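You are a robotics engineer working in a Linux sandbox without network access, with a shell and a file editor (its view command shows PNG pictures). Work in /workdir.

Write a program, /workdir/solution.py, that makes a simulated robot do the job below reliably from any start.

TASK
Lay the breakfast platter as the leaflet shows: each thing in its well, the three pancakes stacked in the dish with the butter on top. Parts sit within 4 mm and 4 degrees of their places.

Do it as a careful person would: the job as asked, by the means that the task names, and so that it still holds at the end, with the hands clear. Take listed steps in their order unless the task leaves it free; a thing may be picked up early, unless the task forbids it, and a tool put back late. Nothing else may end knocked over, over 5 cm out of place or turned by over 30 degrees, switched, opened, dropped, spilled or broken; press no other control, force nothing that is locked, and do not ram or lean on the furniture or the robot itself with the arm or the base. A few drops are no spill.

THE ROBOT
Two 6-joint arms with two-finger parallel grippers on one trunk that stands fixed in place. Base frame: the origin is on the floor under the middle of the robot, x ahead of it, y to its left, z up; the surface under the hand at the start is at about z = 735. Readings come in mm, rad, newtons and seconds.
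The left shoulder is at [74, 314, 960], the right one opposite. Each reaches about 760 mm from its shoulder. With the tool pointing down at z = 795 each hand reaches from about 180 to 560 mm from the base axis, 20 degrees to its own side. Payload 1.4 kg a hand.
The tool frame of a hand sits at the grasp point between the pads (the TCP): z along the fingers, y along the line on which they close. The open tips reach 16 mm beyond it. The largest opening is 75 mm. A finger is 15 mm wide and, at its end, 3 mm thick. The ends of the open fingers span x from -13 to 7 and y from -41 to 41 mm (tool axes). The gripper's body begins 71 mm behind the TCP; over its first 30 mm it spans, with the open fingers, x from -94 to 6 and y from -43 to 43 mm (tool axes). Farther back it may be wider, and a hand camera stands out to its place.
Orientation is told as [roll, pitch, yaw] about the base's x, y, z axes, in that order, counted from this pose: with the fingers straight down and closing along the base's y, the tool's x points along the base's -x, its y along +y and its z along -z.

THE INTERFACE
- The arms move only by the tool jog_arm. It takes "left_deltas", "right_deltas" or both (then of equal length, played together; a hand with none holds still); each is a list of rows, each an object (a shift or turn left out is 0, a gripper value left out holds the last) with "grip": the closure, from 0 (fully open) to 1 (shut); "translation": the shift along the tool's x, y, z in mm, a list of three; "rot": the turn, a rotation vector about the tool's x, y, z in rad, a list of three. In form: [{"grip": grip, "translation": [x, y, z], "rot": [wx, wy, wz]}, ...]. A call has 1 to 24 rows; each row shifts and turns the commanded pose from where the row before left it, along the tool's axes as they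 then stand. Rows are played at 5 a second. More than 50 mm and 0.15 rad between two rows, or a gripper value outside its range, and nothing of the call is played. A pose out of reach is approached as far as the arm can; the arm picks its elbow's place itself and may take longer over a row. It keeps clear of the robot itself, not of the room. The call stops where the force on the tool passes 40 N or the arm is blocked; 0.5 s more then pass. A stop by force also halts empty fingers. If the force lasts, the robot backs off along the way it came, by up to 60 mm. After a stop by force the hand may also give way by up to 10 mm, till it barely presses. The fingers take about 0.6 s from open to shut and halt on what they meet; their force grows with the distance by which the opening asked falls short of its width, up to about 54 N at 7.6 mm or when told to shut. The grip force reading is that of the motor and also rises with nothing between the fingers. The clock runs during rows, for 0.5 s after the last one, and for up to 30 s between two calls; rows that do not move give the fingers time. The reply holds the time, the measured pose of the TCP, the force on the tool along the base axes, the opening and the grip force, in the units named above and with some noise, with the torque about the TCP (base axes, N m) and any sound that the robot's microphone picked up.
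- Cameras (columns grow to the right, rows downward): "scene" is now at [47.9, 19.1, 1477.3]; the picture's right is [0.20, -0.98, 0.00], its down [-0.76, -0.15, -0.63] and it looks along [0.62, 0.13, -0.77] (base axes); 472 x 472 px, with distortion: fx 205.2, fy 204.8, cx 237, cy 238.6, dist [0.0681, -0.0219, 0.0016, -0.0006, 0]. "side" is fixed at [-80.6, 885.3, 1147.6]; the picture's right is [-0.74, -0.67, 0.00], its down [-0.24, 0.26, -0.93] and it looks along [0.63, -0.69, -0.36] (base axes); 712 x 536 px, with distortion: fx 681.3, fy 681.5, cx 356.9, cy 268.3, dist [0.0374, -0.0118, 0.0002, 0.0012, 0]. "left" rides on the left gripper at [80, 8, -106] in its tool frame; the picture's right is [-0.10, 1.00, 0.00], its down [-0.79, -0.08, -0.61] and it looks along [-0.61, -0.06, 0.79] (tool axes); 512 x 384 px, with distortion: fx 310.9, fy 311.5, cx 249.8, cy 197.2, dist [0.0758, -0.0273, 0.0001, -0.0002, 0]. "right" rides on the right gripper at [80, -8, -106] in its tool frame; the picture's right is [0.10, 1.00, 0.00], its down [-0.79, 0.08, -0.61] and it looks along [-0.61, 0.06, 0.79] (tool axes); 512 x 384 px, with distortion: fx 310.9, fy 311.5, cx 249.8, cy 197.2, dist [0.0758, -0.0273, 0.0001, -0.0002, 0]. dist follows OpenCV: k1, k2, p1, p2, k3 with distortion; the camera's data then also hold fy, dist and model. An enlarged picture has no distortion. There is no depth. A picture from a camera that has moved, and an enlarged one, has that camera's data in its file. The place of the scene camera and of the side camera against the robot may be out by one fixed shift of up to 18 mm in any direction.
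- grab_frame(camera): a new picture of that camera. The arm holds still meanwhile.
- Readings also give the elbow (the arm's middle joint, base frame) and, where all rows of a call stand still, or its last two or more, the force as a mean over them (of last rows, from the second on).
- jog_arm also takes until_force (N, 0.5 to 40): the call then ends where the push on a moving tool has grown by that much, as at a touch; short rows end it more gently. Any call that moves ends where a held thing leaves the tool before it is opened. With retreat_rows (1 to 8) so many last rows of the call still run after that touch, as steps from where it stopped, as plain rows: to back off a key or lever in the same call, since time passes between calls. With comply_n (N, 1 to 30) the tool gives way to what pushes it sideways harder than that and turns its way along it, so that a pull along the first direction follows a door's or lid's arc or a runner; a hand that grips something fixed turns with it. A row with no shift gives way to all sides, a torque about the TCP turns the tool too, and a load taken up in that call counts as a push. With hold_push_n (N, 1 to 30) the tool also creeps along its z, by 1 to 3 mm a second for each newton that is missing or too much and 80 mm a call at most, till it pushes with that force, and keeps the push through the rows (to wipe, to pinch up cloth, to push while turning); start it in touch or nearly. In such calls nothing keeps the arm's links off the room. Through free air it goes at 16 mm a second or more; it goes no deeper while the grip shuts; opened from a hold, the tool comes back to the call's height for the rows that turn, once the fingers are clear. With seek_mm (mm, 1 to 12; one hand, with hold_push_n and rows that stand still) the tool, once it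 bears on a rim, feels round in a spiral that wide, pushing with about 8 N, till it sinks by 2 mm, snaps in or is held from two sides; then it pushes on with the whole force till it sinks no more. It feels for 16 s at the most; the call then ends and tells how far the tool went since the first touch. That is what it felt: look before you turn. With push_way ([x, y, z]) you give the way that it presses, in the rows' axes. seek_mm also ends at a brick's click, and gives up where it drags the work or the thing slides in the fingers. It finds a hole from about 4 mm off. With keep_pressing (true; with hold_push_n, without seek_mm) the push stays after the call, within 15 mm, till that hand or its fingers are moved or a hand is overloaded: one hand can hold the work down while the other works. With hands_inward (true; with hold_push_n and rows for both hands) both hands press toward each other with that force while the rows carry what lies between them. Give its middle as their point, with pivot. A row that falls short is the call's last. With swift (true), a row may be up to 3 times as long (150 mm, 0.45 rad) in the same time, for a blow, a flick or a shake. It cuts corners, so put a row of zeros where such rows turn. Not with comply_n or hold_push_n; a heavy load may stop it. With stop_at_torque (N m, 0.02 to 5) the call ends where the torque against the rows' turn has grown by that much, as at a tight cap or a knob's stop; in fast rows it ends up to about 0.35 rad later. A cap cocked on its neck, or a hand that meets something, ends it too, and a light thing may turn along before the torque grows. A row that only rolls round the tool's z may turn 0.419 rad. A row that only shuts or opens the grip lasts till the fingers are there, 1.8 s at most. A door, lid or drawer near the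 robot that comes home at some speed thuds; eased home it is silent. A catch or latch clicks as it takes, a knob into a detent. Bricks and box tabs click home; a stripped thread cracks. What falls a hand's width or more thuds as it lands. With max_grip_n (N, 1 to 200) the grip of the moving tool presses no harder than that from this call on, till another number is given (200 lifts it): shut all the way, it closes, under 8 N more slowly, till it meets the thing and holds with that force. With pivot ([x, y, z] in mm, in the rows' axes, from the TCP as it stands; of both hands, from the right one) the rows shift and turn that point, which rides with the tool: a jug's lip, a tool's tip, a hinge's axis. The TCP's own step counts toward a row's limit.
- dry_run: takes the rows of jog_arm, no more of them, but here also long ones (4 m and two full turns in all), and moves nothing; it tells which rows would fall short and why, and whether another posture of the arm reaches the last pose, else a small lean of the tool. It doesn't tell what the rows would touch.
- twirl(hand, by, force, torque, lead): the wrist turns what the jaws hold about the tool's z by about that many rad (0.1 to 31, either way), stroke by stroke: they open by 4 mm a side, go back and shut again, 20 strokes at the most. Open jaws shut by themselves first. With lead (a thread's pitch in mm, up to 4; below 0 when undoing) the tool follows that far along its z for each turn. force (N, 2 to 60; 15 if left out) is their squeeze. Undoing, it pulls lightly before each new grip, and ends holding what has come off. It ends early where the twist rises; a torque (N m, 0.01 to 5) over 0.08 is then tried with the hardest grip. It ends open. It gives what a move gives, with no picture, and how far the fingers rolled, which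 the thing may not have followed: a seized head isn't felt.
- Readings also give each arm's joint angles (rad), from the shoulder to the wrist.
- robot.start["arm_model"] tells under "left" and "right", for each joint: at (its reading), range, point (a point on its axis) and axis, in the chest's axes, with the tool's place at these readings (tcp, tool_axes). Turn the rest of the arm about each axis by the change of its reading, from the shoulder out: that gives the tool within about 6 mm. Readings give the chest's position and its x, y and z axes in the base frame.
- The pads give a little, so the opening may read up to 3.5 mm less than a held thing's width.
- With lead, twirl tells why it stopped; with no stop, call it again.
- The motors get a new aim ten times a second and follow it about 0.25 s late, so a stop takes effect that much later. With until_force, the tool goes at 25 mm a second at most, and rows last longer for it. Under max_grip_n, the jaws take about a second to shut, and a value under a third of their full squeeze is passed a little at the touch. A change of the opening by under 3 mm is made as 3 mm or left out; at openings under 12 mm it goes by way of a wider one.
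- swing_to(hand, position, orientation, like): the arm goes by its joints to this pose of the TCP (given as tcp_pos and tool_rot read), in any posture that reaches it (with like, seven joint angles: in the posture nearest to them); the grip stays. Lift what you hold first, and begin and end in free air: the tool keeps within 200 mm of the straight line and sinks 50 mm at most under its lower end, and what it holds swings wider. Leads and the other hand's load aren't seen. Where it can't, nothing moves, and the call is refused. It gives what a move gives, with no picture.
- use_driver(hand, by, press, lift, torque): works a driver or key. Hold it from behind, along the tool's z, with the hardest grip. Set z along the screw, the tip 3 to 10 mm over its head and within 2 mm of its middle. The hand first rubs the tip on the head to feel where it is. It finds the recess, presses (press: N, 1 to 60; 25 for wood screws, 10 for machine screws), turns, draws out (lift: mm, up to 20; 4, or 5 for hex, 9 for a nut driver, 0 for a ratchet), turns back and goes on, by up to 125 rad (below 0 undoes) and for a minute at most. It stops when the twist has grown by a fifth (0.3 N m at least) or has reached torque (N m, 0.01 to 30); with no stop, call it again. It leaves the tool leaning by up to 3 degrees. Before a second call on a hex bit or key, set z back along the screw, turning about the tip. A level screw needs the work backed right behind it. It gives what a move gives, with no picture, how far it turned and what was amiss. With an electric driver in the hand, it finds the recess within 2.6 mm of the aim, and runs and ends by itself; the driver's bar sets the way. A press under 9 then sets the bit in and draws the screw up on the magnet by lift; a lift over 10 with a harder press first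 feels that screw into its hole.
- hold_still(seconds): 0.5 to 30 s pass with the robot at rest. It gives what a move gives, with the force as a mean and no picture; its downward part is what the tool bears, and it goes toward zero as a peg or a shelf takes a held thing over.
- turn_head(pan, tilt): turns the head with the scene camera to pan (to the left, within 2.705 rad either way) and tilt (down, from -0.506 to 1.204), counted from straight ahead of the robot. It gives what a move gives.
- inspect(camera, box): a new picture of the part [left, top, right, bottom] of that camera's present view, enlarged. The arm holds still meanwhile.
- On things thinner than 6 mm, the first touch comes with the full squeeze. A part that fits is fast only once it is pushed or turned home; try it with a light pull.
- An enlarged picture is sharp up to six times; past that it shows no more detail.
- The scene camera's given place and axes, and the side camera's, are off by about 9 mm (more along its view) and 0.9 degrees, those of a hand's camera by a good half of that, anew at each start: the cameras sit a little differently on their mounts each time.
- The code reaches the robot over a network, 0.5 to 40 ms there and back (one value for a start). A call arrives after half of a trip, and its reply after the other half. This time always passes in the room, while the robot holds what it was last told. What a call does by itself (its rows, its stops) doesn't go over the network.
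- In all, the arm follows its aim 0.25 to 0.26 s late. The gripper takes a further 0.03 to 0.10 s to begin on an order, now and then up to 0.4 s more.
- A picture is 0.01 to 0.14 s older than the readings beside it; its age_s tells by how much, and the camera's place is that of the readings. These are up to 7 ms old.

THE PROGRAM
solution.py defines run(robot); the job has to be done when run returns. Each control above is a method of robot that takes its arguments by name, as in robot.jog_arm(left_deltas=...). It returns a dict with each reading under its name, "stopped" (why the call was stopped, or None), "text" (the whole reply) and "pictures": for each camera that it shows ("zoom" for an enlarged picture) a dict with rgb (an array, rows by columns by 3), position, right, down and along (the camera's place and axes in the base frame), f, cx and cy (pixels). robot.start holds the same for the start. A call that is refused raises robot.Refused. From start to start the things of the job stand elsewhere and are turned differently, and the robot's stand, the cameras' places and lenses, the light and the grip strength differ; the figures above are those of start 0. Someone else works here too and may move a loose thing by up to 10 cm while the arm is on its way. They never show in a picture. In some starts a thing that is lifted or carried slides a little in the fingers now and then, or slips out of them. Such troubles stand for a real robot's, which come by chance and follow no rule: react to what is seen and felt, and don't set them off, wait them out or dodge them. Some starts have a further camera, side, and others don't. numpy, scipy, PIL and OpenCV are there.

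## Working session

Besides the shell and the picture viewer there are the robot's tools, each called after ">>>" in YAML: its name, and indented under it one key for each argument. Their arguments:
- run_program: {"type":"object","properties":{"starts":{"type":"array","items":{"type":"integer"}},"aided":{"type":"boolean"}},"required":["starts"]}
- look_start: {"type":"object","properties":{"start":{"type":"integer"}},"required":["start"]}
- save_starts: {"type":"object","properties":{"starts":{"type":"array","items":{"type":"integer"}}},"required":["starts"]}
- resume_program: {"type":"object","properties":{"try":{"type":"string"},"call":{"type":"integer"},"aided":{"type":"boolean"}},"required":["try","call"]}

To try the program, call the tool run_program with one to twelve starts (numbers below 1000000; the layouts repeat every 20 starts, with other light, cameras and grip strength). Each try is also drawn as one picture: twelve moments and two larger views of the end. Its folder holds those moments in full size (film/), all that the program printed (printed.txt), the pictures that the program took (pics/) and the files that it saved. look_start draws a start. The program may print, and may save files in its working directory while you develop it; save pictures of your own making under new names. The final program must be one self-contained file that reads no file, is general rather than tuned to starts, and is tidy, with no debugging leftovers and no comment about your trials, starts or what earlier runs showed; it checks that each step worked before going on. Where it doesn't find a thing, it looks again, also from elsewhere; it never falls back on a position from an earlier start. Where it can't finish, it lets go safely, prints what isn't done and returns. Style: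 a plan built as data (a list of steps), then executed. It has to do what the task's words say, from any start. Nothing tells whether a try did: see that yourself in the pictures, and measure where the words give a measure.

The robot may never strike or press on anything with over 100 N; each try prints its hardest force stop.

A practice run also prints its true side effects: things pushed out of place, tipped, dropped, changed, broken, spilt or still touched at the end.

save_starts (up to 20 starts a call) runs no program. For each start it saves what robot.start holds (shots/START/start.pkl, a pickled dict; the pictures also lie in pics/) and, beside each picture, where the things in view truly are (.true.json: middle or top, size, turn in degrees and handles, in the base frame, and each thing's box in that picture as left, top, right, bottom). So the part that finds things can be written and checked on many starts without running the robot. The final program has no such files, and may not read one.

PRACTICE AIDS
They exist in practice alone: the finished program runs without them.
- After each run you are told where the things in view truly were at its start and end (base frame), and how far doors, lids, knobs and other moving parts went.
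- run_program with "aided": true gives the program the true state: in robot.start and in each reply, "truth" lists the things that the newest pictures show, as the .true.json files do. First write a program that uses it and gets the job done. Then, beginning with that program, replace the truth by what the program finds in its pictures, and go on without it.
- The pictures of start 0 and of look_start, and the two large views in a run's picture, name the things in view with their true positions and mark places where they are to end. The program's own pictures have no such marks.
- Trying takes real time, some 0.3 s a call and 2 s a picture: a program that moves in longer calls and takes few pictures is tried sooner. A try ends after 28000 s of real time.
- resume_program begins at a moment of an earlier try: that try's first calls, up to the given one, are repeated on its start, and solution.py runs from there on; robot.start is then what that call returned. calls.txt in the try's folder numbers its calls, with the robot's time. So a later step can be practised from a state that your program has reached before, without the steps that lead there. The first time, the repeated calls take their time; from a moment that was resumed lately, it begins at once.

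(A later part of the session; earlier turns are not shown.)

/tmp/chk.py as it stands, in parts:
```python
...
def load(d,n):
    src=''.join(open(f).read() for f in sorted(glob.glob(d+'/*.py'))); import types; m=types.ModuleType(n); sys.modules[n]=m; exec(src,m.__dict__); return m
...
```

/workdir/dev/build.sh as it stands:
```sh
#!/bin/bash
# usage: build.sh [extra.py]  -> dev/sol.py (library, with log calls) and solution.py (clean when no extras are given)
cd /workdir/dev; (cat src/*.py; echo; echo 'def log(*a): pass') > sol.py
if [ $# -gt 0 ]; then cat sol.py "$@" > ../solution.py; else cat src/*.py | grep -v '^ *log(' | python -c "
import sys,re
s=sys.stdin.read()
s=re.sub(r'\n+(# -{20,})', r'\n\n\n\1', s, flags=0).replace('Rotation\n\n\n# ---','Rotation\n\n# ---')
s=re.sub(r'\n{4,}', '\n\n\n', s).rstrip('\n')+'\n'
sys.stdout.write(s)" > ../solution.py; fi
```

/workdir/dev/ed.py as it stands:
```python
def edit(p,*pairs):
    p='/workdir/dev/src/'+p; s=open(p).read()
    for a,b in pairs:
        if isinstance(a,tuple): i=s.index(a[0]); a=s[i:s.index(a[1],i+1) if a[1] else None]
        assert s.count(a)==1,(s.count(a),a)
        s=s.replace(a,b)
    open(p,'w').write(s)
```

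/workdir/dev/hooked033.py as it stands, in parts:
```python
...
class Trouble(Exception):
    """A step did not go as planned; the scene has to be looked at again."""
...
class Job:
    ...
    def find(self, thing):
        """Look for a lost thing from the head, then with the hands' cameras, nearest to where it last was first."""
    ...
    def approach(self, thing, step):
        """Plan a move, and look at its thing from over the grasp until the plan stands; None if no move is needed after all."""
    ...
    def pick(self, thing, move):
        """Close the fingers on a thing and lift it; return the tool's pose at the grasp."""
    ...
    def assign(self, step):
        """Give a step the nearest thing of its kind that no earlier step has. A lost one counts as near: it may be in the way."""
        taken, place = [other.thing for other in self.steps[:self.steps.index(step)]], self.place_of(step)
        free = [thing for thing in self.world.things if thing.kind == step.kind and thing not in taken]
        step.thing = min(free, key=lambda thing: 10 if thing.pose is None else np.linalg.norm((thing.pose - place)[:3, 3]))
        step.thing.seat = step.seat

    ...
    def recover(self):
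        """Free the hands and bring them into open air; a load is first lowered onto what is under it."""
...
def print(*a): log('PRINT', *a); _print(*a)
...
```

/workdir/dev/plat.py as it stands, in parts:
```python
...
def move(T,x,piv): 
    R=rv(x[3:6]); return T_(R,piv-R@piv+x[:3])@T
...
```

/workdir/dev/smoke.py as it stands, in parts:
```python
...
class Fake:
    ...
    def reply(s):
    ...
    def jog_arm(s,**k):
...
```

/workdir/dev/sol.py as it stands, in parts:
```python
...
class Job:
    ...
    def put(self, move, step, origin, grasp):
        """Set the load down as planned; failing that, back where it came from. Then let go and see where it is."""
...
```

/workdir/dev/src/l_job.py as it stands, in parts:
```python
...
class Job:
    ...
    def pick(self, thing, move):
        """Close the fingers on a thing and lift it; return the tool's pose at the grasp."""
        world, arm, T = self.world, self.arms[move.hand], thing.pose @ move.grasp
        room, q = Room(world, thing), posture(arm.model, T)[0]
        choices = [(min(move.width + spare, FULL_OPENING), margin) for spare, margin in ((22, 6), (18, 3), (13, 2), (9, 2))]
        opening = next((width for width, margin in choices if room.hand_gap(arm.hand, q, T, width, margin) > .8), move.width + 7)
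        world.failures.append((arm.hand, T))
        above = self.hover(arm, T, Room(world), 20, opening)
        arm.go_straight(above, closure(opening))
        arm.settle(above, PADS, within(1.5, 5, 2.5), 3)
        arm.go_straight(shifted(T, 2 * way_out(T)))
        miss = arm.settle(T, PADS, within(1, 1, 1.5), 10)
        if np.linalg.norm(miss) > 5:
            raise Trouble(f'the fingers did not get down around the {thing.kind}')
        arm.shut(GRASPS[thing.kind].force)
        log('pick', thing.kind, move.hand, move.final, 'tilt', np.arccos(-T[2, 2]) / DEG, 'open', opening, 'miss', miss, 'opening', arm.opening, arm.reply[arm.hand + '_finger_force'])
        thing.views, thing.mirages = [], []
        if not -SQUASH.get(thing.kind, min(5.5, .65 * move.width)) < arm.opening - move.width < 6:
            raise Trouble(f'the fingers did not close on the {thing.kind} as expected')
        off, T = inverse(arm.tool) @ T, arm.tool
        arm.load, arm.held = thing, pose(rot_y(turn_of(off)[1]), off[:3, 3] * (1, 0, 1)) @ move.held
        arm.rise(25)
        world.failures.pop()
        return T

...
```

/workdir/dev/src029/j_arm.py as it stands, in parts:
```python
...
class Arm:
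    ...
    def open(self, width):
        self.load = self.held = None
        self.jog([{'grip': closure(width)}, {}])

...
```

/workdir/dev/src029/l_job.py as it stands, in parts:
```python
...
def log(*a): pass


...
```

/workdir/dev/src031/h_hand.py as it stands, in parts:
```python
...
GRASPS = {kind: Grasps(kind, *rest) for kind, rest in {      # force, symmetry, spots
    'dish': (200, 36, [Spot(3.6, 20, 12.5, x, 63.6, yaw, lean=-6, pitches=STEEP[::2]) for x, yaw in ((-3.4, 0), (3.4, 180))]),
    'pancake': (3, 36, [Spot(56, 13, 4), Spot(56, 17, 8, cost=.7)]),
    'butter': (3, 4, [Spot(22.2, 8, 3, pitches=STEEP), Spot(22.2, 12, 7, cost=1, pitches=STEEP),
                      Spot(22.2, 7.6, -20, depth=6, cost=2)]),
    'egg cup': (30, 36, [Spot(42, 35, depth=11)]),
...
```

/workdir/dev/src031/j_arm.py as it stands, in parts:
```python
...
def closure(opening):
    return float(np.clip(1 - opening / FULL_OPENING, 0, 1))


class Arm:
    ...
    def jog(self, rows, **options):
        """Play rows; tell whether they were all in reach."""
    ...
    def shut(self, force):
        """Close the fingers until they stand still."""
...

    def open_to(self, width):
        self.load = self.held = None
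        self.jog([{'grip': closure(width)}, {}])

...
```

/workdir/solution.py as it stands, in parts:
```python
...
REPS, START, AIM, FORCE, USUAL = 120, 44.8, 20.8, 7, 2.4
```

>>> resume_program:
  try: "033_start106"
  call: 195

```text
start 106: the program ran to its end; ended at 1096 s after 480 calls; force stops 0; side effects: breakfast butter is still touched; picture: runs/040_start106/film.png
truly, at the start (base frame, mm): breakfast platter middle [465.0, -25.0, 742.0], turned -90.0 degrees; blue pancake dish middle [601.0, 408.0, 756.0], turned 72.0 degrees; mini pancake middle [414.0, 379.0, 755.0], turned -93.0 degrees; mini pancake middle [400.0, 246.0, 755.0], turned 88.0 degrees; mini pancake middle [295.0, 219.0, 755.0], turned 85.0 degrees; butter cube middle [485.0, 366.0, 750.0], turned 164.0 degrees; white egg cup middle [476.0, 217.0, 762.0], turned -93.0 degrees; boiled egg middle [562.0, 219.0, 774.0], turned -93.0 degrees; blue coffee cup middle [600.0, -291.0, 772.0], turned 16.0 degrees; corked syrup cruet middle [567.0, -373.0, 788.0], turned -90.0 degrees; white jam pot middle [546.0, -450.0, 763.0], turned 120.0 degrees; jam pot lid middle [393.0, -454.0, 756.0], turned -25.0 degrees; rolled red napkin middle [399.0, -242.0, 759.0], turned 92.0 degrees; dessert fork middle [429.0, -299.0, 751.0], turned 87.0 degrees; egg spoon middle [383.0, -381.0, 751.0], turned -92.0 degrees; pump collar middle [560.0, 564.0, 744.0], turned -90.0 degrees
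truly, at the end (base frame, mm): breakfast platter middle [465.0, -25.0, 742.0], turned -90.0 degrees; blue pancake dish middle [424.0, -24.0, 758.0], turned -14.0 degrees; mini pancake middle [424.0, -26.0, 811.0], turned -6.0 degrees; mini pancake middle [425.0, -26.0, 763.0], turned -149.0 degrees; mini pancake middle [426.0, -26.0, 787.0], turned -157.0 degrees; butter cube middle [487.0, 368.0, 751.0], turned 163.0 degrees; white egg cup middle [476.0, 217.0, 762.0], turned -93.0 degrees; boiled egg middle [562.0, 219.0, 774.0], turned -93.0 degrees; blue coffee cup middle [600.0, -291.0, 772.0], turned 16.0 degrees; corked syrup cruet middle [567.0, -373.0, 788.0], turned -90.0 degrees; white jam pot middle [546.0, -450.0, 763.0], turned 120.0 degrees; jam pot lid middle [393.0, -454.0, 756.0], turned -25.0 degrees; rolled red napkin middle [399.0, -242.0, 759.0], turned 92.0 degrees; dessert fork middle [429.0, -299.0, 751.0], turned 87.0 degrees; egg spoon middle [383.0, -381.0, 751.0], turned -92.0 degrees; green prep board middle [448.0, 303.0, 746.0], turned -93.0 degrees
120 5.2>20.9/4 4.9>20.7/5 4.7>20.6/6 4.5>20.6/6 4.5>20.6/6 4.5>20.6/6 4.5>20.6/6 4.5>20.6/6 4.5>20.6/6 4.5>20.6/6 4.5>20.6/6 4.5>21.1/3(2.1s) 5.1>20.7/5 4.7>20.6/5 4.5>21.1/3 5.1>20.7/4 4.9>20.6/5 4.5>20.6/5 4.5>21.1/3 5.1>20.7/5 4.9>20.6/5 4.5>21.1/2 5.1>20.2/9(2.1s) 5.2>20.1/9 5.1>20.1/9 5.1>20.7/4 4.9>21.2/2 5.2>20.1/9 5.1>20.7/4 4.9>20.6/5 4.5>21.1/2 5.1>20.1/8(2.1s) 5.1>20.7/4 4.9>21.2/2(2.1s) 5.2>20.7/3 4.9>20.7/5 4.7>20.6/5 4.5>20.6/6 4.5>20.6/6 4.5>20.6/6 4.5>20.6/6 4.5>21.1/4 5.1>20.7/4 4.7>21.2/4 5.2>20.7/4 4.9>20.6/5 4.5>20.6/6 4.5>21.1/4(2.1s) 5.1>20.1/9 5.1>20.1/8 5.1>20.1/9(2.1s) 5.1>20.1/9(2.1s) 5.1>20.7/4 4.9>21.2/3 5.2>20.1/8 5.1>20.1/9(2.1s) 5.1>20.7/4 4.9>21.2/3 5.2>20.7/4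 4.9>20.6/5 4.5>21.1/3 5.1>20.7/4 4.9>21.2/2(2.1s) 5.2>20.1/9 5.1>20.7/4 4.9>20.6/5 4.5>21.2/2(2.1s) 5.2>20.1/9 5.1>20.1/8 5.1>20.7/4 4.9>20.6/5 4.5>20.6/6 4.5>20.6/6 4.5>20.6/6 4.5>21.1/3 5.1>20.1/9(2.1s) 5.1>20.1/9(2.1s) 5.1>20.1/9 5.1>20.7/4 4.9>20.6/5 4.5>21.1/3 5.1>20.1/9 5.1>20.7/4 4.7>20.6/4 4.5>21.2/2(2.1s) 5.2>20.1/9 5.1>20.7/4 4.7>21.1/3(2.1s) 5.1>20.1/9 5.1>20.7/4 4.9>21.1/3(2.1s) 5.1>20.1/9(2.1s) 5.1>20.1/9 5.1>20.1/9 5.1>20.1/9(2.1s) 5.1>20.1/8(2.1s) 5.1>20.7/4 4.9>20.6/5 4.5>21.1/3(2.1s) 5.1>20.7/4 4.7>21.1/3 5.1>20.1/8 5.1>20.7/4 4.9>21.1/3 5.1>20.1/8 5.1>20.1/9 5.1>20.7/5 4.9>20.6/5 4.5>21.1/2(2.1s) 5.1>20.7/4 4.7>21.1/2 5.1>20.1/9 5.1>20.1/9(2.1s) 5.1>20.1/9 5.1>20.1/9 5.1>20.7/4 4.7>20.6/5 4.5>21.1/2 5.1>20.7/4 4.7>21.1/2(2.1s)
```

```bash
cd /workdir; cat > dev/gv.py <<'E'
def run(robot):
    last = [robot.start['time']]
    def t(w=None, f=200, n=2):
        rows = [{} for _ in range(n)]
        if w is not None: rows[0]['grip'] = 1 - w / 75
        r = robot.jog_arm(left_deltas=rows, max_grip_n=f)
        dt = r['time'] - last[0]; last[0] = r['time']
        return dt, r['left_opening'], r['left_finger_force']
    out, bad = {}, 0
    for i in range(REPS):
        s = STARTS[i % len(STARTS)]
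        z = t(s + 5); a = t(s); b = t(AIM, FORCE); c = t(None, FORCE, 1)
        out.setdefault(s, []).append('%.1f>%.1f/%.0f%s' % (a[1], c[1], c[2], '' if abs(b[1] - c[1]) < .3 else '(%.1f/%.0f)' % b[1:]))
        bad += c[1] < 18.5 or c[2] < .5
        if bad > 5: break
    print(i)
    for s in out: print(' '.join(out[s]))
E
(cat dev/gv.py; echo "REPS, STARTS, AIM, FORCE = 120, (44.2, 43.2, 45.2, 40.2, 35.2, 31.2, 29.2, 30.2), 20.9, 7") > solution.py
```

```text
(no output)
```

>>> resume_program:
  try: "033_start106"
  call: 195

```text
start 106: the program ran to its end; ended at 572 s after 92 calls; force stops 0; side effects: none; picture: runs/041_start106/film.png
truly, at the start (base frame, mm): breakfast platter middle [465.0, -25.0, 742.0], turned -90.0 degrees; blue pancake dish middle [601.0, 408.0, 756.0], turned 72.0 degrees; mini pancake middle [414.0, 379.0, 755.0], turned -93.0 degrees; mini pancake middle [400.0, 246.0, 755.0], turned 88.0 degrees; mini pancake middle [295.0, 219.0, 755.0], turned 85.0 degrees; butter cube middle [485.0, 366.0, 750.0], turned 164.0 degrees; white egg cup middle [476.0, 217.0, 762.0], turned -93.0 degrees; boiled egg middle [562.0, 219.0, 774.0], turned -93.0 degrees; blue coffee cup middle [600.0, -291.0, 772.0], turned 16.0 degrees; corked syrup cruet middle [567.0, -373.0, 788.0], turned -90.0 degrees; white jam pot middle [546.0, -450.0, 763.0], turned 120.0 degrees; jam pot lid middle [393.0, -454.0, 756.0], turned -25.0 degrees; rolled red napkin middle [399.0, -242.0, 759.0], turned 92.0 degrees; dessert fork middle [429.0, -299.0, 751.0], turned 87.0 degrees; egg spoon middle [383.0, -381.0, 751.0], turned -92.0 degrees; pump collar middle [560.0, 564.0, 744.0], turned -90.0 degrees
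truly, at the end (base frame, mm): breakfast platter middle [465.0, -25.0, 742.0], turned -90.0 degrees; blue pancake dish middle [424.0, -24.0, 758.0], turned -14.0 degrees; mini pancake middle [424.0, -26.0, 811.0], turned -6.0 degrees; mini pancake middle [425.0, -26.0, 763.0], turned -149.0 degrees; mini pancake middle [426.0, -26.0, 787.0], turned -157.0 degrees; butter cube middle [486.0, 366.0, 750.0], turned 163.0 degrees; white egg cup middle [476.0, 217.0, 762.0], turned -93.0 degrees; boiled egg middle [562.0, 219.0, 774.0], turned -93.0 degrees; blue coffee cup middle [600.0, -291.0, 772.0], turned 16.0 degrees; corked syrup cruet middle [567.0, -373.0, 788.0], turned -90.0 degrees; white jam pot middle [546.0, -450.0, 763.0], turned 120.0 degrees; jam pot lid middle [393.0, -454.0, 756.0], turned -25.0 degrees; rolled red napkin middle [399.0, -242.0, 759.0], turned 92.0 degrees; dessert fork middle [429.0, -299.0, 751.0], turned 87.0 degrees; egg spoon middle [383.0, -381.0, 751.0], turned -92.0 degrees; green prep board middle [448.0, 303.0, 746.0], turned -93.0 degrees
22
44.2>22.3/0 43.9>20.2/8 44.2>20.7/4
43.2>20.2/9 43.4>20.2/8 42.8>20.2/8
45.2>20.2/9 45.2>20.7/4 45.2>20.1/9
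40.1>20.2/9 39.8>21.2/2 40.1>22.1/0
35.2>22.3/0 35.2>22.3/0 35.0>20.7/4
31.3>20.2/9 31.3>20.1/9 30.8>20.2/8
29.2>22.3/0 29.1>20.7/4 29.2>22.3/0
30.3>20.7/4 29.8>21.2/3
```

```bash
cd /workdir/dev; python - <<'E'
import pickle, numpy as np
G=pickle.load(open('/workdir/dev/grips.pkl','rb'))
egg=[(r,i,s) for r,i,f,h,s in G if f==10]
print('egg',len(egg),'peak',sorted(round(max(x[2] for x in s[1:3]),0) for r,i,s in egg)[-14:], 'median',np.median([s[2][2] for r,i,s in egg]))
pan=[(r,i,s) for r,i,f,h,s in G if f==3 and s[1][1]>30]
print('pancake',len(pan))
for r,i,s in sorted(pan,key=lambda p:min(x[1] for x in p[2][1:4]))[:16]: print(r,i,'o%.1f'%s[0][1],' | '.join('%.1f %.1f/%.1f'%(b[0]-a[0],b[1],b[2]) for a,b in zip(s[:5],s[1:6])))
E
grep -n "SQUASH" src/*.py
```

```text
egg 83 peak [14.0, 14.0, 14.0, 14.0, 14.0, 14.0, 14.0, 14.0, 14.0, 14.0, 14.0, 15.0, 15.0, 15.0] median 11.6
pancake 174
026_start47 149 o74.6 2.1 50.3/2.9 | 1.2 44.7/15.9 | 1.3 41.6/5.8 | 0.7 42.4/7.0 | 1.2 56.4/0.0
026_start47 176 o75.0 2.3 47.7/2.5 | 0.7 47.7/2.4 | 1.9 42.1/0.1 | 1.1 56.1/0.0 | 2.7 56.1/0.0
026_start53 202 o72.5 2.1 52.1/2.1 | 1.3 44.8/14.0 | 1.2 46.2/8.0 | 2.0 45.9/7.5 | 4.0 45.9/7.3
032_start41 535 o72.4 2.1 50.0/1.6 | 1.3 45.8/12.2 | 0.7 44.8/6.9 | 0.8 44.8/6.5 | 1.9 44.8/6.3
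024_start2 129 o74.9 2.4 50.4/2.2 | 1.2 47.6/13.6 | 1.2 45.2/6.7 | 0.7 45.2/6.4 | 2.0 45.2/6.8
026_start55 105 o74.5 2.3 50.0/1.9 | 1.4 45.2/5.5 | 0.7 45.2/6.5 | 2.1 45.2/5.9 | 5.6 45.2/6.0
026_start43 125 o75.0 3.1 49.2/0.2 | 1.2 45.3/6.2 | 1.2 45.6/6.5 | 1.9 45.6/6.3 | 5.6 45.6/6.0
026_start47 121 o75.0 2.1 50.5/2.3 | 1.4 45.6/6.0 | 0.7 45.6/6.3 | 2.0 45.6/6.1 | 4.8 45.6/5.8
033_start97 137 o74.5 2.2 50.3/2.9 | 1.3 46.1/5.1 | 0.7 46.1/4.8 | 2.0 46.1/5.0 | 5.1 46.1/5.0
024_start5 121 o75.0 2.8 49.0/11.9 | 0.7 46.2/4.3 | 0.7 46.5/4.5 | 1.9 46.2/4.6 | 5.6 46.5/4.7
032_start41 382 o74.9 2.5 51.4/1.6 | 1.3 49.0/11.3 | 1.2 46.2/5.1 | 1.3 46.9/7.4 | 2.0 46.9/7.7
026_start55 162 o75.1 2.4 50.6/1.7 | 1.2 46.4/4.3 | 0.7 46.4/4.7 | 2.2 46.4/4.9 | 5.5 46.4/4.9
025_start7 110 o75.0 2.2 51.7/1.9 | 1.3 47.1/9.9 | 0.7 46.6/7.5 | 1.9 46.6/7.3 | 4.0 46.6/7.6
025_start19 163 o72.4 2.1 51.0/2.0 | 1.3 47.0/6.2 | 0.7 47.0/6.0 | 2.0 47.0/5.7 | 2.1 47.0/5.6
033_start98 108 o75.1 2.3 51.6/1.3 | 1.2 47.0/5.4 | 0.7 47.0/5.4 | 2.1 47.0/4.8 | 6.0 47.0/5.3
024_start9 176 o72.5 2.2 51.1/2.5 | 1.2 47.2/5.9 | 0.7 47.2/5.9 | 1.9 47.2/5.8 | 5.5 47.2/5.6
src/c_parts.py:80:SQUASH = {'pancake': 17}                                            # how far soft food gives between the pads
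src/l_job.py:255:        shape = thing.shape.squeezed(arm.held[1, :3], min((arm.opening + 1) / 56, 1)) if thing.kind in SQUASH else thing.shape
src/l_job.py:362:        if not -SQUASH.get(thing.kind, min(5.5, .65 * move.width)) < arm.opening - move.width < 6:
```

```bash
cd /workdir; cat > solution.py <<'E'
def run(robot):
    def t(w=None, rows=({}, {}), f=7):
        rows = [dict(r) for r in rows]
        if w is not None: rows[0]['grip'] = 1 - w / 75
        r = robot.jog_arm(left_deltas=rows, max_grip_n=f)
        if r['stopped']: print('STOP', r['stopped'])
        return r['left_opening'], r['left_finger_force']
    def mv(*v, n=4): return [{'translation': [x / n for x in v]} for _ in range(n)]
    out = []
    for i in range(30):
        t(44.2 - (i % 5) * 1.3)
        aim, k = 20.9, 0
        for k in range(8):
            t(aim); o, f = t(None, [{}])
            if f > 1.5: break
            aim = min(aim, o - .8); t(aim + 8.6)
        seq = [(o, f)] + [t(None, rows) for rows in (mv(0, 0, -30), mv(20, 0, 0, n=12), mv(-20, 0, 0), [{}], mv(0, 0, 30, n=6))]
        out.append('%d:%.1f/%.0f' % (k, o, f) + ('' if max(abs(s[0] - o) for s in seq) < .25 and min(s[1] for s in seq) > 1.2 else str(seq)))
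    print(' '.join(out))
    t(None, mv(0, 0, -30))
    print(t(None, mv(0, 0, 60, n=10)))
E
```

```text
(no output)
```

>>> resume_program:
  try: "033_start106"
  call: 195

```text
start 106: the program ran to its end; ended at 1312 s after 693 calls; force stops 0; side effects: breakfast butter broken; breakfast left is still touched; picture: runs/042_start106/film.png
truly, at the start (base frame, mm): breakfast platter middle [465.0, -25.0, 742.0], turned -90.0 degrees; blue pancake dish middle [601.0, 408.0, 756.0], turned 72.0 degrees; mini pancake middle [414.0, 379.0, 755.0], turned -93.0 degrees; mini pancake middle [400.0, 246.0, 755.0], turned 88.0 degrees; mini pancake middle [295.0, 219.0, 755.0], turned 85.0 degrees; butter cube middle [485.0, 366.0, 750.0], turned 164.0 degrees; white egg cup middle [476.0, 217.0, 762.0], turned -93.0 degrees; boiled egg middle [562.0, 219.0, 774.0], turned -93.0 degrees; blue coffee cup middle [600.0, -291.0, 772.0], turned 16.0 degrees; corked syrup cruet middle [567.0, -373.0, 788.0], turned -90.0 degrees; white jam pot middle [546.0, -450.0, 763.0], turned 120.0 degrees; jam pot lid middle [393.0, -454.0, 756.0], turned -25.0 degrees; rolled red napkin middle [399.0, -242.0, 759.0], turned 92.0 degrees; dessert fork middle [429.0, -299.0, 751.0], turned 87.0 degrees; egg spoon middle [383.0, -381.0, 751.0], turned -92.0 degrees; pump collar middle [560.0, 564.0, 744.0], turned -90.0 degrees
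truly, at the end (base frame, mm): breakfast platter middle [465.0, -25.0, 742.0], turned -90.0 degrees; blue pancake dish middle [424.0, -24.0, 758.0], turned -14.0 degrees; mini pancake middle [424.0, -26.0, 811.0], turned -6.0 degrees; mini pancake middle [425.0, -26.0, 763.0], turned -149.0 degrees; mini pancake middle [426.0, -26.0, 787.0], turned -157.0 degrees; butter cube middle [459.0, 318.0, 750.0], turned -165.0 degrees; white egg cup middle [512.0, 204.0, 762.0], turned -96.0 degrees; boiled egg middle [599.0, 200.0, 774.0], turned -96.0 degrees; blue coffee cup middle [600.0, -291.0, 772.0], turned 16.0 degrees; corked syrup cruet middle [567.0, -373.0, 788.0], turned -90.0 degrees; white jam pot middle [546.0, -450.0, 763.0], turned 120.0 degrees; jam pot lid middle [393.0, -454.0, 756.0], turned -25.0 degrees; rolled red napkin middle [399.0, -242.0, 759.0], turned 92.0 degrees; dessert fork middle [429.0, -299.0, 751.0], turned 87.0 degrees; egg spoon middle [383.0, -381.0, 751.0], turned -92.0 degrees; green prep board middle [490.0, 290.0, 746.0], turned -96.0 degrees
STOP stopped in row 4 (left hand): the held thing left the tool; the commanded pose is now the measured one
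STOP stopped in row 6 (left hand): the held thing left the tool; the commanded pose is now the measured one
0:20.9/4 0:21.2/2 7:22.3/0[(22.3, 0.0), (29.2, 0.1), (29.2, 0.1), (29.2, 0.0), (29.2, 0.0), (29.2, 0.1)] 7:13.6/0[(13.6, 0.0), (21.6, 0.0), (21.6, 0.0), (21.6, 0.1), (21.6, 0.1), (21.6, 0.0)] 7:9.5/0[(9.5, 0.0), (17.5, 0.0), (17.5, 0.1), (17.5, 0.1), (17.5, 0.0), (17.5, 0.0)] 7:13.8/0[(13.8, 0.2), (21.8, 0.1), (21.8, 0.1), (21.8, 0.0), (21.8, 0.1), (21.9, 0.7)] 0:21.2/2[(21.2, 2.3), (20.7, 0.1), (20.7, 0.1), (20.7, 0.1), (20.7, 0.0), (20.9, 0.7)] 0:21.2/4 0:20.6/9 0:21.2/2 1:20.9/4 3:16.0/3 4:16.0/3 5:15.6/6 7:15.8/3 7:16.2/2 3:16.3/3 3:16.0/3 7:21.9/0[(21.9, 0.1), (29.1, 0.0), (29.1, 0.0), (29.1, 0.1), (29.1, 0.1), (29.1, 0.1)] 7:8.2/0[(8.2, 0.0), (16.2, 0.0), (16.2, 0.0), (16.2, 0.1), (16.2, 0.2), (16.2, 0.0)] 7:13.4/0[(13.4, 0.1), (21.4, 0.0), (21.4, 0.1), (21.4, 0.1), (21.4, 0.1), (21.4, 0.0)] 7:13.4/0[(13.4, 0.1), (21.4, 0.0), (21.4, 0.1), (21.4, 0.1), (21.4, 0.1), (21.4, 0.2)] 7:18.4/0[(18.4, 0.0), (26.4, 0.1), (26.4, 0.1), (26.4, 0.2), (26.4, 0.0), (26.4, 0.0)] 7:20.4/0[(20.4, 0.0), (28.4, 0.0), (28.4, 0.0), (28.4, 0.1), (28.4, 0.1), (28.4, 0.1)] 7:16.3/0[(16.3, 0.1), (23.5, 0.0), (23.5, 0.0), (23.5, 0.1), (23.5, 0.1), (23.5, 0.0)] 7:22.4/0[(22.4, 0.1), (29.4, 0.1), (29.4, 0.0), (29.4, 0.0), (29.4, 0.1), (29.4, 0.0)] 7:16.3/0[(16.3, 0.1), (23.5, 0.1), (23.5, 0.1), (23.5, 0.1), (23.5, 0.0), (23.5, 0.1)] 7:15.5/0[(15.5, 0.2), (23.5, 0.1), (23.5, 0.1), (23.5, 0.1), (23.5, 0.1), (23.5, 0.1)] 7:22.4/0[(22.4, 0.0), (29.4, 0.0), (29.4, 0.1), (29.4, 0.2), (29.4, 0.1), (29.4, 0.1)] 7:16.3/0[(16.3, 0.2), (23.5, 0.1), (23.5, 0.1), (23.5, 0.1), (23.5, 0.0), (23.5, 0.1)]
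(23.1, 0.0)
```

```bash
cd /workdir/dev; cat ed.py; sed -n 70,81p src/c_parts.py; python - <<'E'
from ed import edit
edit('j_arm.py',("""    def open_to(self, width):
""","""    def pinch(self, width, force):
        \"\"\"Close on a thing that one step too many of the fingers would crush: hardly past its width, and anew if they stop short.\"\"\"
        aim = width - 1.3
        for attempt in range(9):
            self.jog([{'grip': closure(aim)}, {}], max_grip_n=force)
            self.jog([{}])
            self.load_width = self.opening
            log('pinch', aim, self.opening, self.reply[self.hand + '_finger_force'])
            if self.reply[self.hand + '_finger_force'] > 1.5:
                return
            aim = min(aim, self.opening - .8)
            self.open_to(aim + 9.6 + attempt % 3)
        raise Trouble('the fingers find nothing to hold')

    def open_to(self, width):
"""))
edit('l_job.py',("""        arm.shut(GRASPS[thing.kind].force)
""","""        if thing.kind in CRUSHABLE:
            arm.pinch(move.width, GRASPS[thing.kind].force)
        else:
            arm.shut(GRASPS[thing.kind].force)
"""))
edit('h_hand.py',("'butter': (3, 4,","'butter': (7, 4,"))
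edit('c_parts.py',("""SQUASH = {'pancake': 17}                                            # how far soft food gives between the pads
""","""SQUASH = {'pancake': 17}                                            # how far soft food gives between the pads
CRUSHABLE = ('butter',)                                             # soft food that does not spring back
"""))
E
awk 'length>130' src/*.py | grep -v 'log('; cat drop2.py
```

```text
def edit(p,*pairs):
    p='/workdir/dev/src/'+p; s=open(p).read()
    for a,b in pairs:
        if isinstance(a,tuple): i=s.index(a[0]); a=s[i:s.index(a[1],i+1) if a[1] else None]
        assert s.count(a)==1,(s.count(a),a)
        s=s.replace(a,b)
    open(p,'w').write(s)
    'spoon': ('handle', spun(FLAT, 48), spun(ON_EDGE, 48)),
    'fork': ('handle', spun(FLAT, 48), spun(ON_EDGE, 48)),
    'cruet': ('amber', STANDING + tilts((90, 24)), tilts((45, 10), (75, 18))),
    'egg': ('shell', tilts((0, 1), (45, 5), (95, 8)), tilts((135, 5), (180, 1))),
}
# Turns about a thing's own axes that change its outline little.
LOOKALIKES = {'egg': tilts((40, 6), (80, 8), (130, 6), (180, 1)), 'butter': tilts((18, 6))}
RIVALS = {'fork': 'spoon', 'spoon': 'fork'}                         # kinds that look much alike
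BOXES = ('butter', 'fork', 'spoon')                                 # kinds that can rest on any of six faces
BEARS = {'dish': set(LOOKS) - {'cup'}, 'pancake': {'butter'}}       # what is searched for on top of each kind
SQUASH = {'pancake': 17}                                            # how far soft food gives between the pads

        """Close on a thing that one step too many of the fingers would crush: hardly past its width, and anew if they stop short."""

# ---- dev: practise recovery by letting go of one load over the stack
_travel = Arm.travel
_DROP = {}
_init = Job.__init__
def _ji(s, robot):
    _init(s, robot); Arm.job = s
    rng = np.random.default_rng(int(abs(robot.start['left_tcp_pos'][0] * 977 + robot.start['right_tcp_pos'][1] * 31)))
    if np.linalg.norm(np.array(robot.start['pictures']['left']['position']) - KEEP) > .5:
        a = rng.uniform(0, 2 * np.pi)
        _DROP[str(rng.choice(['egg cup', 'cruet', 'pot', 'pot', 'egg cup']))] = rng.uniform(22, 45) * np.array([np.cos(a), np.sin(a), 0])
Job.__init__ = _ji
def _dropping(s, T, room, opening=None, margin=16):
    if s.load is not None and s.load.kind in _DROP:
        thing, held = s.load, s.held
        at = apply(Arm.job.world.platter, np.array([-40, 0, 88 + 46 + thing.shape.height / 2]) + _DROP[thing.kind])
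        goals = np.array([pose(rot_z(a) @ (T @ held)[:3, :3], at) for a in around(24)]) @ inverse(held)
        cost = posture(s.model, goals)[1] + angle_between(goals, T)
        if np.isfinite(cost).any():
            _DROP.pop(thing.kind)
            _travel(s, goals[cost.argmin()], room); s.open_to(s.opening + 12)
            thing.pose = s.tool @ held; log('PRINT practice drop', thing.kind, thing.pose[:3, 3]); thing.lose()
            raise Trouble('practice drop')
    return _travel(s, T, room, opening, margin)
Arm.travel = _dropping
_work = Job.work_on
def _w(s, step):
    if len(CALLS) > CAP or (STOP_AT and step.kind == STOP_AT): raise Trouble('practice ends')
    return _work(s, step)
Job.work_on = _w
CAP, STOP_AT = 950, 'egg'
KEEP = np.array([248.8, 231.1, 1096.4])
```

```bash
cd /workdir/dev; python - <<'E'
from ed import edit
edit('j_arm.py',('''"""Close on a thing that one step too many of the fingers would crush: hardly past its width, and anew if they stop short."""''',
'''"""Close on a thing that one step too many of the fingers would crush: just past its width, anew if they stop short."""'''))
E
awk 'length>130' src/*.py | grep -v 'log('; cat > shuttle.py <<'E'

# ---- dev: move the butter about
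def _lay(s):
    step = s.steps[0]; s.assign(step)
    b = next(t for t in s.world.things if t.kind == 'butter')
    for i in range(18):
        try:
            if b.pose is None: s.find(b)
            move = s.approach(b, step); origin = b.pose
            s.put(move, step, origin, s.pick(b, move))
        except Trouble as t: print(t); s.recover()
    s.steps = []
Job.lay = _lay
E
bash build.sh hook.py shuttle.py; cd ..; python -c "import solution"
```

```text
(no output)
```

>>> run_program:
  starts: [106,82,86,93,94,97]
  aided: true

```text
start 106: the program ran to its end; ended at 883 s after 459 calls; force stops 0; side effects: none; picture: runs/043_start106/film.png
truly, at the start (base frame, mm): breakfast platter middle [465.0, -25.0, 742.0], turned -90.0 degrees; blue pancake dish middle [601.0, 408.0, 756.0], turned 72.0 degrees; mini pancake middle [414.0, 379.0, 755.0], turned -93.0 degrees; mini pancake middle [400.0, 246.0, 755.0], turned 88.0 degrees; mini pancake middle [295.0, 219.0, 755.0], turned 85.0 degrees; butter cube middle [485.0, 366.0, 750.0], turned 164.0 degrees; white egg cup middle [476.0, 217.0, 762.0], turned -93.0 degrees; boiled egg middle [562.0, 219.0, 774.0], turned -93.0 degrees; blue coffee cup middle [600.0, -291.0, 772.0], turned 16.0 degrees; corked syrup cruet middle [567.0, -373.0, 788.0], turned -90.0 degrees; white jam pot middle [546.0, -450.0, 763.0], turned 120.0 degrees; jam pot lid middle [393.0, -454.0, 756.0], turned -25.0 degrees; rolled red napkin middle [399.0, -242.0, 759.0], turned 92.0 degrees; dessert fork middle [429.0, -299.0, 751.0], turned 87.0 degrees; egg spoon middle [383.0, -381.0, 751.0], turned -92.0 degrees; pump collar middle [560.0, 564.0, 744.0], turned -90.0 degrees
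truly, at the end (base frame, mm): breakfast platter middle [465.0, -25.0, 742.0], turned -90.0 degrees; blue pancake dish middle [601.0, 408.0, 756.0], turned 72.0 degrees; mini pancake middle [414.0, 379.0, 755.0], turned -93.0 degrees; mini pancake middle [400.0, 246.0, 755.0], turned 88.0 degrees; mini pancake middle [295.0, 219.0, 755.0], turned 85.0 degrees; butter cube middle [455.0, 296.0, 750.0], turned 90.0 degrees; white egg cup middle [476.0, 217.0, 762.0], turned -93.0 degrees; boiled egg middle [562.0, 219.0, 774.0], turned -93.0 degrees; blue coffee cup middle [600.0, -291.0, 772.0], turned 16.0 degrees; corked syrup cruet middle [567.0, -373.0, 788.0], turned -90.0 degrees; white jam pot middle [546.0, -450.0, 763.0], turned 120.0 degrees; jam pot lid middle [393.0, -454.0, 756.0], turned -25.0 degrees; rolled red napkin middle [399.0, -242.0, 759.0], turned 92.0 degrees; dessert fork middle [429.0, -299.0, 751.0], turned 87.0 degrees; egg spoon middle [383.0, -381.0, 751.0], turned -92.0 degrees; green prep board middle [445.0, -353.0, 739.0], turned -90.0 degrees
The platter is laid.

start 82: the program ran to its end; ended at 789 s after 415 calls; force stops 0; side effects: none; picture: runs/043_start82/film.png
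truly, at the start (base frame, mm): breakfast platter middle [413.0, 66.0, 742.0], turned -90.0 degrees; blue pancake dish middle [489.0, 510.0, 756.0], turned 67.0 degrees; mini pancake middle [357.0, 477.0, 755.0], turned -90.0 degrees; mini pancake middle [350.0, 385.0, 755.0], turned -20.0 degrees; mini pancake middle [261.0, 503.0, 755.0], turned 27.0 degrees; butter cube middle [270.0, 368.0, 750.0], turned -80.0 degrees; white egg cup middle [458.0, 344.0, 762.0], turned -178.0 degrees; boiled egg middle [580.0, 197.0, 755.0], turned -79.0 degrees; blue coffee cup middle [511.0, -196.0, 772.0], turned 175.0 degrees; corked syrup cruet middle [469.0, -281.0, 788.0], turned -21.0 degrees; white jam pot middle [542.0, -358.0, 763.0], turned 86.0 degrees; jam pot lid middle [304.0, -361.0, 756.0], turned -66.0 degrees; rolled red napkin middle [297.0, -175.0, 759.0], turned -94.0 degrees; dessert fork middle [327.0, -227.0, 751.0], turned -88.0 degrees; egg spoon middle [327.0, -283.0, 751.0], turned -92.0 degrees; green prep board middle [389.0, -255.0, 739.0], turned -90.0 degrees
truly, at the end (base frame, mm): breakfast platter middle [413.0, 66.0, 742.0], turned -90.0 degrees; blue pancake dish middle [489.0, 510.0, 756.0], turned 67.0 degrees; mini pancake middle [357.0, 477.0, 755.0], turned -90.0 degrees; mini pancake middle [350.0, 385.0, 755.0], turned -20.0 degrees; mini pancake middle [261.0, 503.0, 755.0], turned 27.0 degrees; butter cube middle [260.0, 387.0, 750.0], turned -68.0 degrees; white egg cup middle [458.0, 344.0, 762.0], turned -178.0 degrees; boiled egg middle [580.0, 197.0, 755.0], turned -79.0 degrees; blue coffee cup middle [511.0, -196.0, 772.0], turned 175.0 degrees; corked syrup cruet middle [469.0, -281.0, 788.0], turned -21.0 degrees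; white jam pot middle [542.0, -358.0, 763.0], turned 86.0 degrees; jam pot lid middle [304.0, -361.0, 756.0], turned -66.0 degrees; rolled red napkin middle [297.0, -175.0, 759.0], turned -94.0 degrees; dessert fork middle [327.0, -227.0, 751.0], turned -88.0 degrees; egg spoon middle [327.0, -283.0, 751.0], turned -92.0 degrees; green prep board middle [395.0, 403.0, 746.0], turned -90.0 degrees
The platter is laid.

start 86: the program ran to its end; ended at 795 s after 416 calls; force stops 0; side effects: breakfast butter broken; picture: runs/043_start86/film.png
truly, at the start (base frame, mm): breakfast platter middle [465.0, -25.0, 742.0], turned -90.0 degrees; blue pancake dish middle [601.0, 408.0, 756.0], turned 72.0 degrees; mini pancake middle [414.0, 379.0, 755.0], turned -93.0 degrees; mini pancake middle [400.0, 246.0, 755.0], turned 88.0 degrees; mini pancake middle [295.0, 219.0, 755.0], turned 85.0 degrees; butter cube middle [485.0, 366.0, 750.0], turned 164.0 degrees; white egg cup middle [476.0, 217.0, 762.0], turned -93.0 degrees; boiled egg middle [562.0, 219.0, 774.0], turned -93.0 degrees; blue coffee cup middle [600.0, -291.0, 772.0], turned 16.0 degrees; corked syrup cruet middle [567.0, -373.0, 788.0], turned -90.0 degrees; white jam pot middle [546.0, -450.0, 763.0], turned 120.0 degrees; jam pot lid middle [393.0, -454.0, 756.0], turned -25.0 degrees; rolled red napkin middle [399.0, -242.0, 759.0], turned 92.0 degrees; dessert fork middle [429.0, -299.0, 751.0], turned 87.0 degrees; egg spoon middle [383.0, -381.0, 751.0], turned -92.0 degrees; green prep board middle [448.0, 303.0, 746.0], turned -93.0 degrees
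truly, at the end (base frame, mm): breakfast platter middle [465.0, -25.0, 742.0], turned -90.0 degrees; blue pancake dish middle [601.0, 408.0, 756.0], turned 72.0 degrees; mini pancake middle [414.0, 379.0, 755.0], turned -93.0 degrees; mini pancake middle [400.0, 246.0, 755.0], turned 88.0 degrees; mini pancake middle [295.0, 219.0, 755.0], turned 85.0 degrees; butter cube middle [461.0, 290.0, 750.0], turned -156.0 degrees; white egg cup middle [476.0, 217.0, 762.0], turned -93.0 degrees; boiled egg middle [562.0, 219.0, 774.0], turned -93.0 degrees; blue coffee cup middle [600.0, -291.0, 772.0], turned 16.0 degrees; corked syrup cruet middle [567.0, -373.0, 788.0], turned -90.0 degrees; white jam pot middle [546.0, -450.0, 763.0], turned 120.0 degrees; jam pot lid middle [393.0, -454.0, 756.0], turned -25.0 degrees; rolled red napkin middle [399.0, -242.0, 759.0], turned 92.0 degrees; dessert fork middle [429.0, -299.0, 751.0], turned 87.0 degrees; egg spoon middle [383.0, -381.0, 751.0], turned -92.0 degrees; green prep board middle [445.0, -353.0, 739.0], turned -90.0 degrees
the fingers did not close on the butter as expected
dish: the butter cannot be put there the way it is held
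dish: the butter cannot be put there the way it is held
the fingers did not close on the butter as expected
no way to move the butter
no way to move the butter
no way to move the butter
no way to move the butter
The platter is laid.

start 93: the program ran to its end; ended at 799 s after 425 calls; force stops 0; side effects: none; picture: runs/043_start93/film.png
truly, at the start (base frame, mm): breakfast platter middle [515.0, 75.0, 742.0], turned -90.0 degrees; blue pancake dish middle [666.0, 456.0, 756.0], turned 16.0 degrees; mini pancake middle [483.0, 461.0, 755.0], turned -79.0 degrees; mini pancake middle [437.0, 305.0, 755.0], turned -103.0 degrees; mini pancake middle [392.0, 470.0, 755.0], turned 164.0 degrees; butter cube middle [463.0, 531.0, 747.0], turned -89.0 degrees; white egg cup middle [514.0, 365.0, 762.0], turned 17.0 degrees; boiled egg middle [652.0, 206.0, 754.0], turned 25.0 degrees; blue coffee cup middle [601.0, -186.0, 772.0], turned -117.0 degrees; corked syrup cruet middle [397.0, -347.0, 788.0], turned 85.0 degrees; white jam pot middle [671.0, -366.0, 760.0], turned -15.0 degrees; jam pot lid middle [494.0, -362.0, 756.0], turned 20.0 degrees; rolled red napkin middle [425.0, -170.0, 759.0], turned -87.0 degrees; dessert fork middle [428.0, -230.0, 751.0], turned -85.0 degrees; egg spoon middle [430.0, -286.0, 751.0], turned -89.0 degrees; green prep board middle [495.0, 403.0, 746.0], turned -90.0 degrees
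truly, at the end (base frame, mm): breakfast platter middle [515.0, 75.0, 742.0], turned -90.0 degrees; blue pancake dish middle [666.0, 456.0, 756.0], turned 16.0 degrees; mini pancake middle [483.0, 461.0, 755.0], turned -79.0 degrees; mini pancake middle [437.0, 305.0, 755.0], turned -103.0 degrees; mini pancake middle [392.0, 470.0, 755.0], turned 164.0 degrees; butter cube middle [504.0, 314.0, 750.0], turned -179.0 degrees; white egg cup middle [513.0, 366.0, 762.0], turned 16.0 degrees; boiled egg middle [652.0, 206.0, 754.0], turned 25.0 degrees; blue coffee cup middle [601.0, -186.0, 772.0], turned -117.0 degrees; corked syrup cruet middle [397.0, -347.0, 788.0], turned 85.0 degrees; white jam pot middle [671.0, -366.0, 760.0], turned -15.0 degrees; jam pot lid middle [494.0, -362.0, 756.0], turned 20.0 degrees; rolled red napkin middle [425.0, -170.0, 759.0], turned -87.0 degrees; dessert fork middle [428.0, -230.0, 751.0], turned -85.0 degrees; egg spoon middle [430.0, -286.0, 751.0], turned -89.0 degrees; green prep board middle [495.0, 403.0, 746.0], turned -90.0 degrees
the left arm stopped: stopped in row 2 (left hand): the held thing left the tool; the commanded pose is now the measured one
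The platter is laid.

start 94: the program ran to its end; ended at 477 s after 222 calls; force stops 0; side effects: breakfast butter broken; picture: runs/043_start94/film.png
truly, at the start (base frame, mm): breakfast platter middle [365.0, 25.0, 742.0], turned -90.0 degrees; blue pancake dish middle [459.0, 418.0, 756.0], turned -29.0 degrees; mini pancake middle [307.0, 429.0, 755.0], turned -90.0 degrees; mini pancake middle [252.0, 318.0, 755.0], turned 63.0 degrees; mini pancake middle [196.0, 431.0, 755.0], turned 103.0 degrees; butter cube middle [200.0, 250.0, 750.0], turned -172.0 degrees; white egg cup middle [377.0, 270.0, 762.0], turned -90.0 degrees; boiled egg middle [537.0, 235.0, 755.0], turned 110.0 degrees; blue coffee cup middle [466.0, -245.0, 772.0], turned -122.0 degrees; corked syrup cruet middle [342.0, -417.0, 788.0], turned 111.0 degrees; white jam pot middle [463.0, -424.0, 763.0], turned -157.0 degrees; jam pot lid middle [244.0, -415.0, 756.0], turned -1.0 degrees; rolled red napkin middle [319.0, -211.0, 759.0], turned 89.0 degrees; dessert fork middle [320.0, -281.0, 751.0], turned -88.0 degrees; egg spoon middle [287.0, -330.0, 751.0], turned -94.0 degrees; green prep board middle [351.0, -304.0, 739.0], turned -92.0 degrees
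truly, at the end (base frame, mm): breakfast platter middle [365.0, 25.0, 742.0], turned -90.0 degrees; blue pancake dish middle [459.0, 418.0, 756.0], turned -29.0 degrees; mini pancake middle [307.0, 429.0, 755.0], turned -90.0 degrees; mini pancake middle [252.0, 318.0, 755.0], turned 63.0 degrees; mini pancake middle [196.0, 431.0, 755.0], turned 103.0 degrees; butter cube middle [214.0, 266.0, 750.0], turned 134.0 degrees; white egg cup middle [377.0, 270.0, 762.0], turned -90.0 degrees; boiled egg middle [537.0, 235.0, 755.0], turned 110.0 degrees; blue coffee cup middle [466.0, -245.0, 772.0], turned -122.0 degrees; corked syrup cruet middle [342.0, -417.0, 788.0], turned 111.0 degrees; white jam pot middle [463.0, -424.0, 763.0], turned -157.0 degrees; jam pot lid middle [244.0, -415.0, 756.0], turned -1.0 degrees; rolled red napkin middle [319.0, -211.0, 759.0], turned 89.0 degrees; dessert fork middle [320.0, -281.0, 751.0], turned -88.0 degrees; egg spoon middle [287.0, -330.0, 751.0], turned -94.0 degrees; wooden crank knob middle [460.0, -590.0, 753.0], turned -90.0 degrees
the fingers did not close on the butter as expected
no way to move the butter
no way to move the butter
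no way to move the butter
no way to move the butter
no way to move the butter
no way to move the butter
no way to move the butter
no way to move the butter
no way to move the butter
no way to move the butter
no way to move the butter
no way to move the butter
The platter is laid.

start 97: the program ran to its end; ended at 889 s after 451 calls; force stops 0; side effects: none; picture: runs/043_start97/film.png
truly, at the start (base frame, mm): breakfast platter middle [446.0, 74.0, 742.0], turned -90.0 degrees; blue pancake dish middle [598.0, 478.0, 756.0], turned -105.0 degrees; mini pancake middle [423.0, 533.0, 754.0], turned -79.0 degrees; mini pancake middle [419.0, 354.0, 755.0], turned 66.0 degrees; mini pancake middle [314.0, 531.0, 754.0], turned 45.0 degrees; butter cube middle [308.0, 347.0, 750.0], turned 9.0 degrees; white egg cup middle [503.0, 348.0, 762.0], turned 175.0 degrees; boiled egg middle [605.0, 244.0, 755.0], turned 34.0 degrees; blue coffee cup middle [591.0, -203.0, 772.0], turned -174.0 degrees; corked syrup cruet middle [604.0, -342.0, 788.0], turned 53.0 degrees; white jam pot middle [508.0, -262.0, 763.0], turned 81.0 degrees; jam pot lid middle [418.0, -370.0, 756.0], turned -60.0 degrees; rolled red napkin middle [383.0, -165.0, 759.0], turned -90.0 degrees; dessert fork middle [383.0, -225.0, 751.0], turned -88.0 degrees; egg spoon middle [383.0, -281.0, 751.0], turned -92.0 degrees; wooden crank knob middle [560.0, -540.0, 753.0], turned -90.0 degrees
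truly, at the end (base frame, mm): breakfast platter middle [446.0, 74.0, 742.0], turned -90.0 degrees; blue pancake dish middle [598.0, 478.0, 756.0], turned -105.0 degrees; mini pancake middle [423.0, 533.0, 754.0], turned -79.0 degrees; mini pancake middle [419.0, 354.0, 755.0], turned 66.0 degrees; mini pancake middle [314.0, 532.0, 754.0], turned 45.0 degrees; butter cube middle [305.0, 313.0, 750.0], turned 23.0 degrees; white egg cup middle [503.0, 348.0, 762.0], turned 175.0 degrees; boiled egg middle [605.0, 244.0, 755.0], turned 34.0 degrees; blue coffee cup middle [591.0, -203.0, 772.0], turned -174.0 degrees; corked syrup cruet middle [604.0, -342.0, 788.0], turned 53.0 degrees; white jam pot middle [508.0, -262.0, 763.0], turned 81.0 degrees; jam pot lid middle [418.0, -370.0, 756.0], turned -60.0 degrees; rolled red napkin middle [383.0, -165.0, 759.0], turned -90.0 degrees; dessert fork middle [383.0, -225.0, 751.0], turned -88.0 degrees; egg spoon middle [383.0, -281.0, 751.0], turned -92.0 degrees; green prep board middle [441.0, 409.0, 746.0], turned -89.0 degrees
The platter is laid.
```

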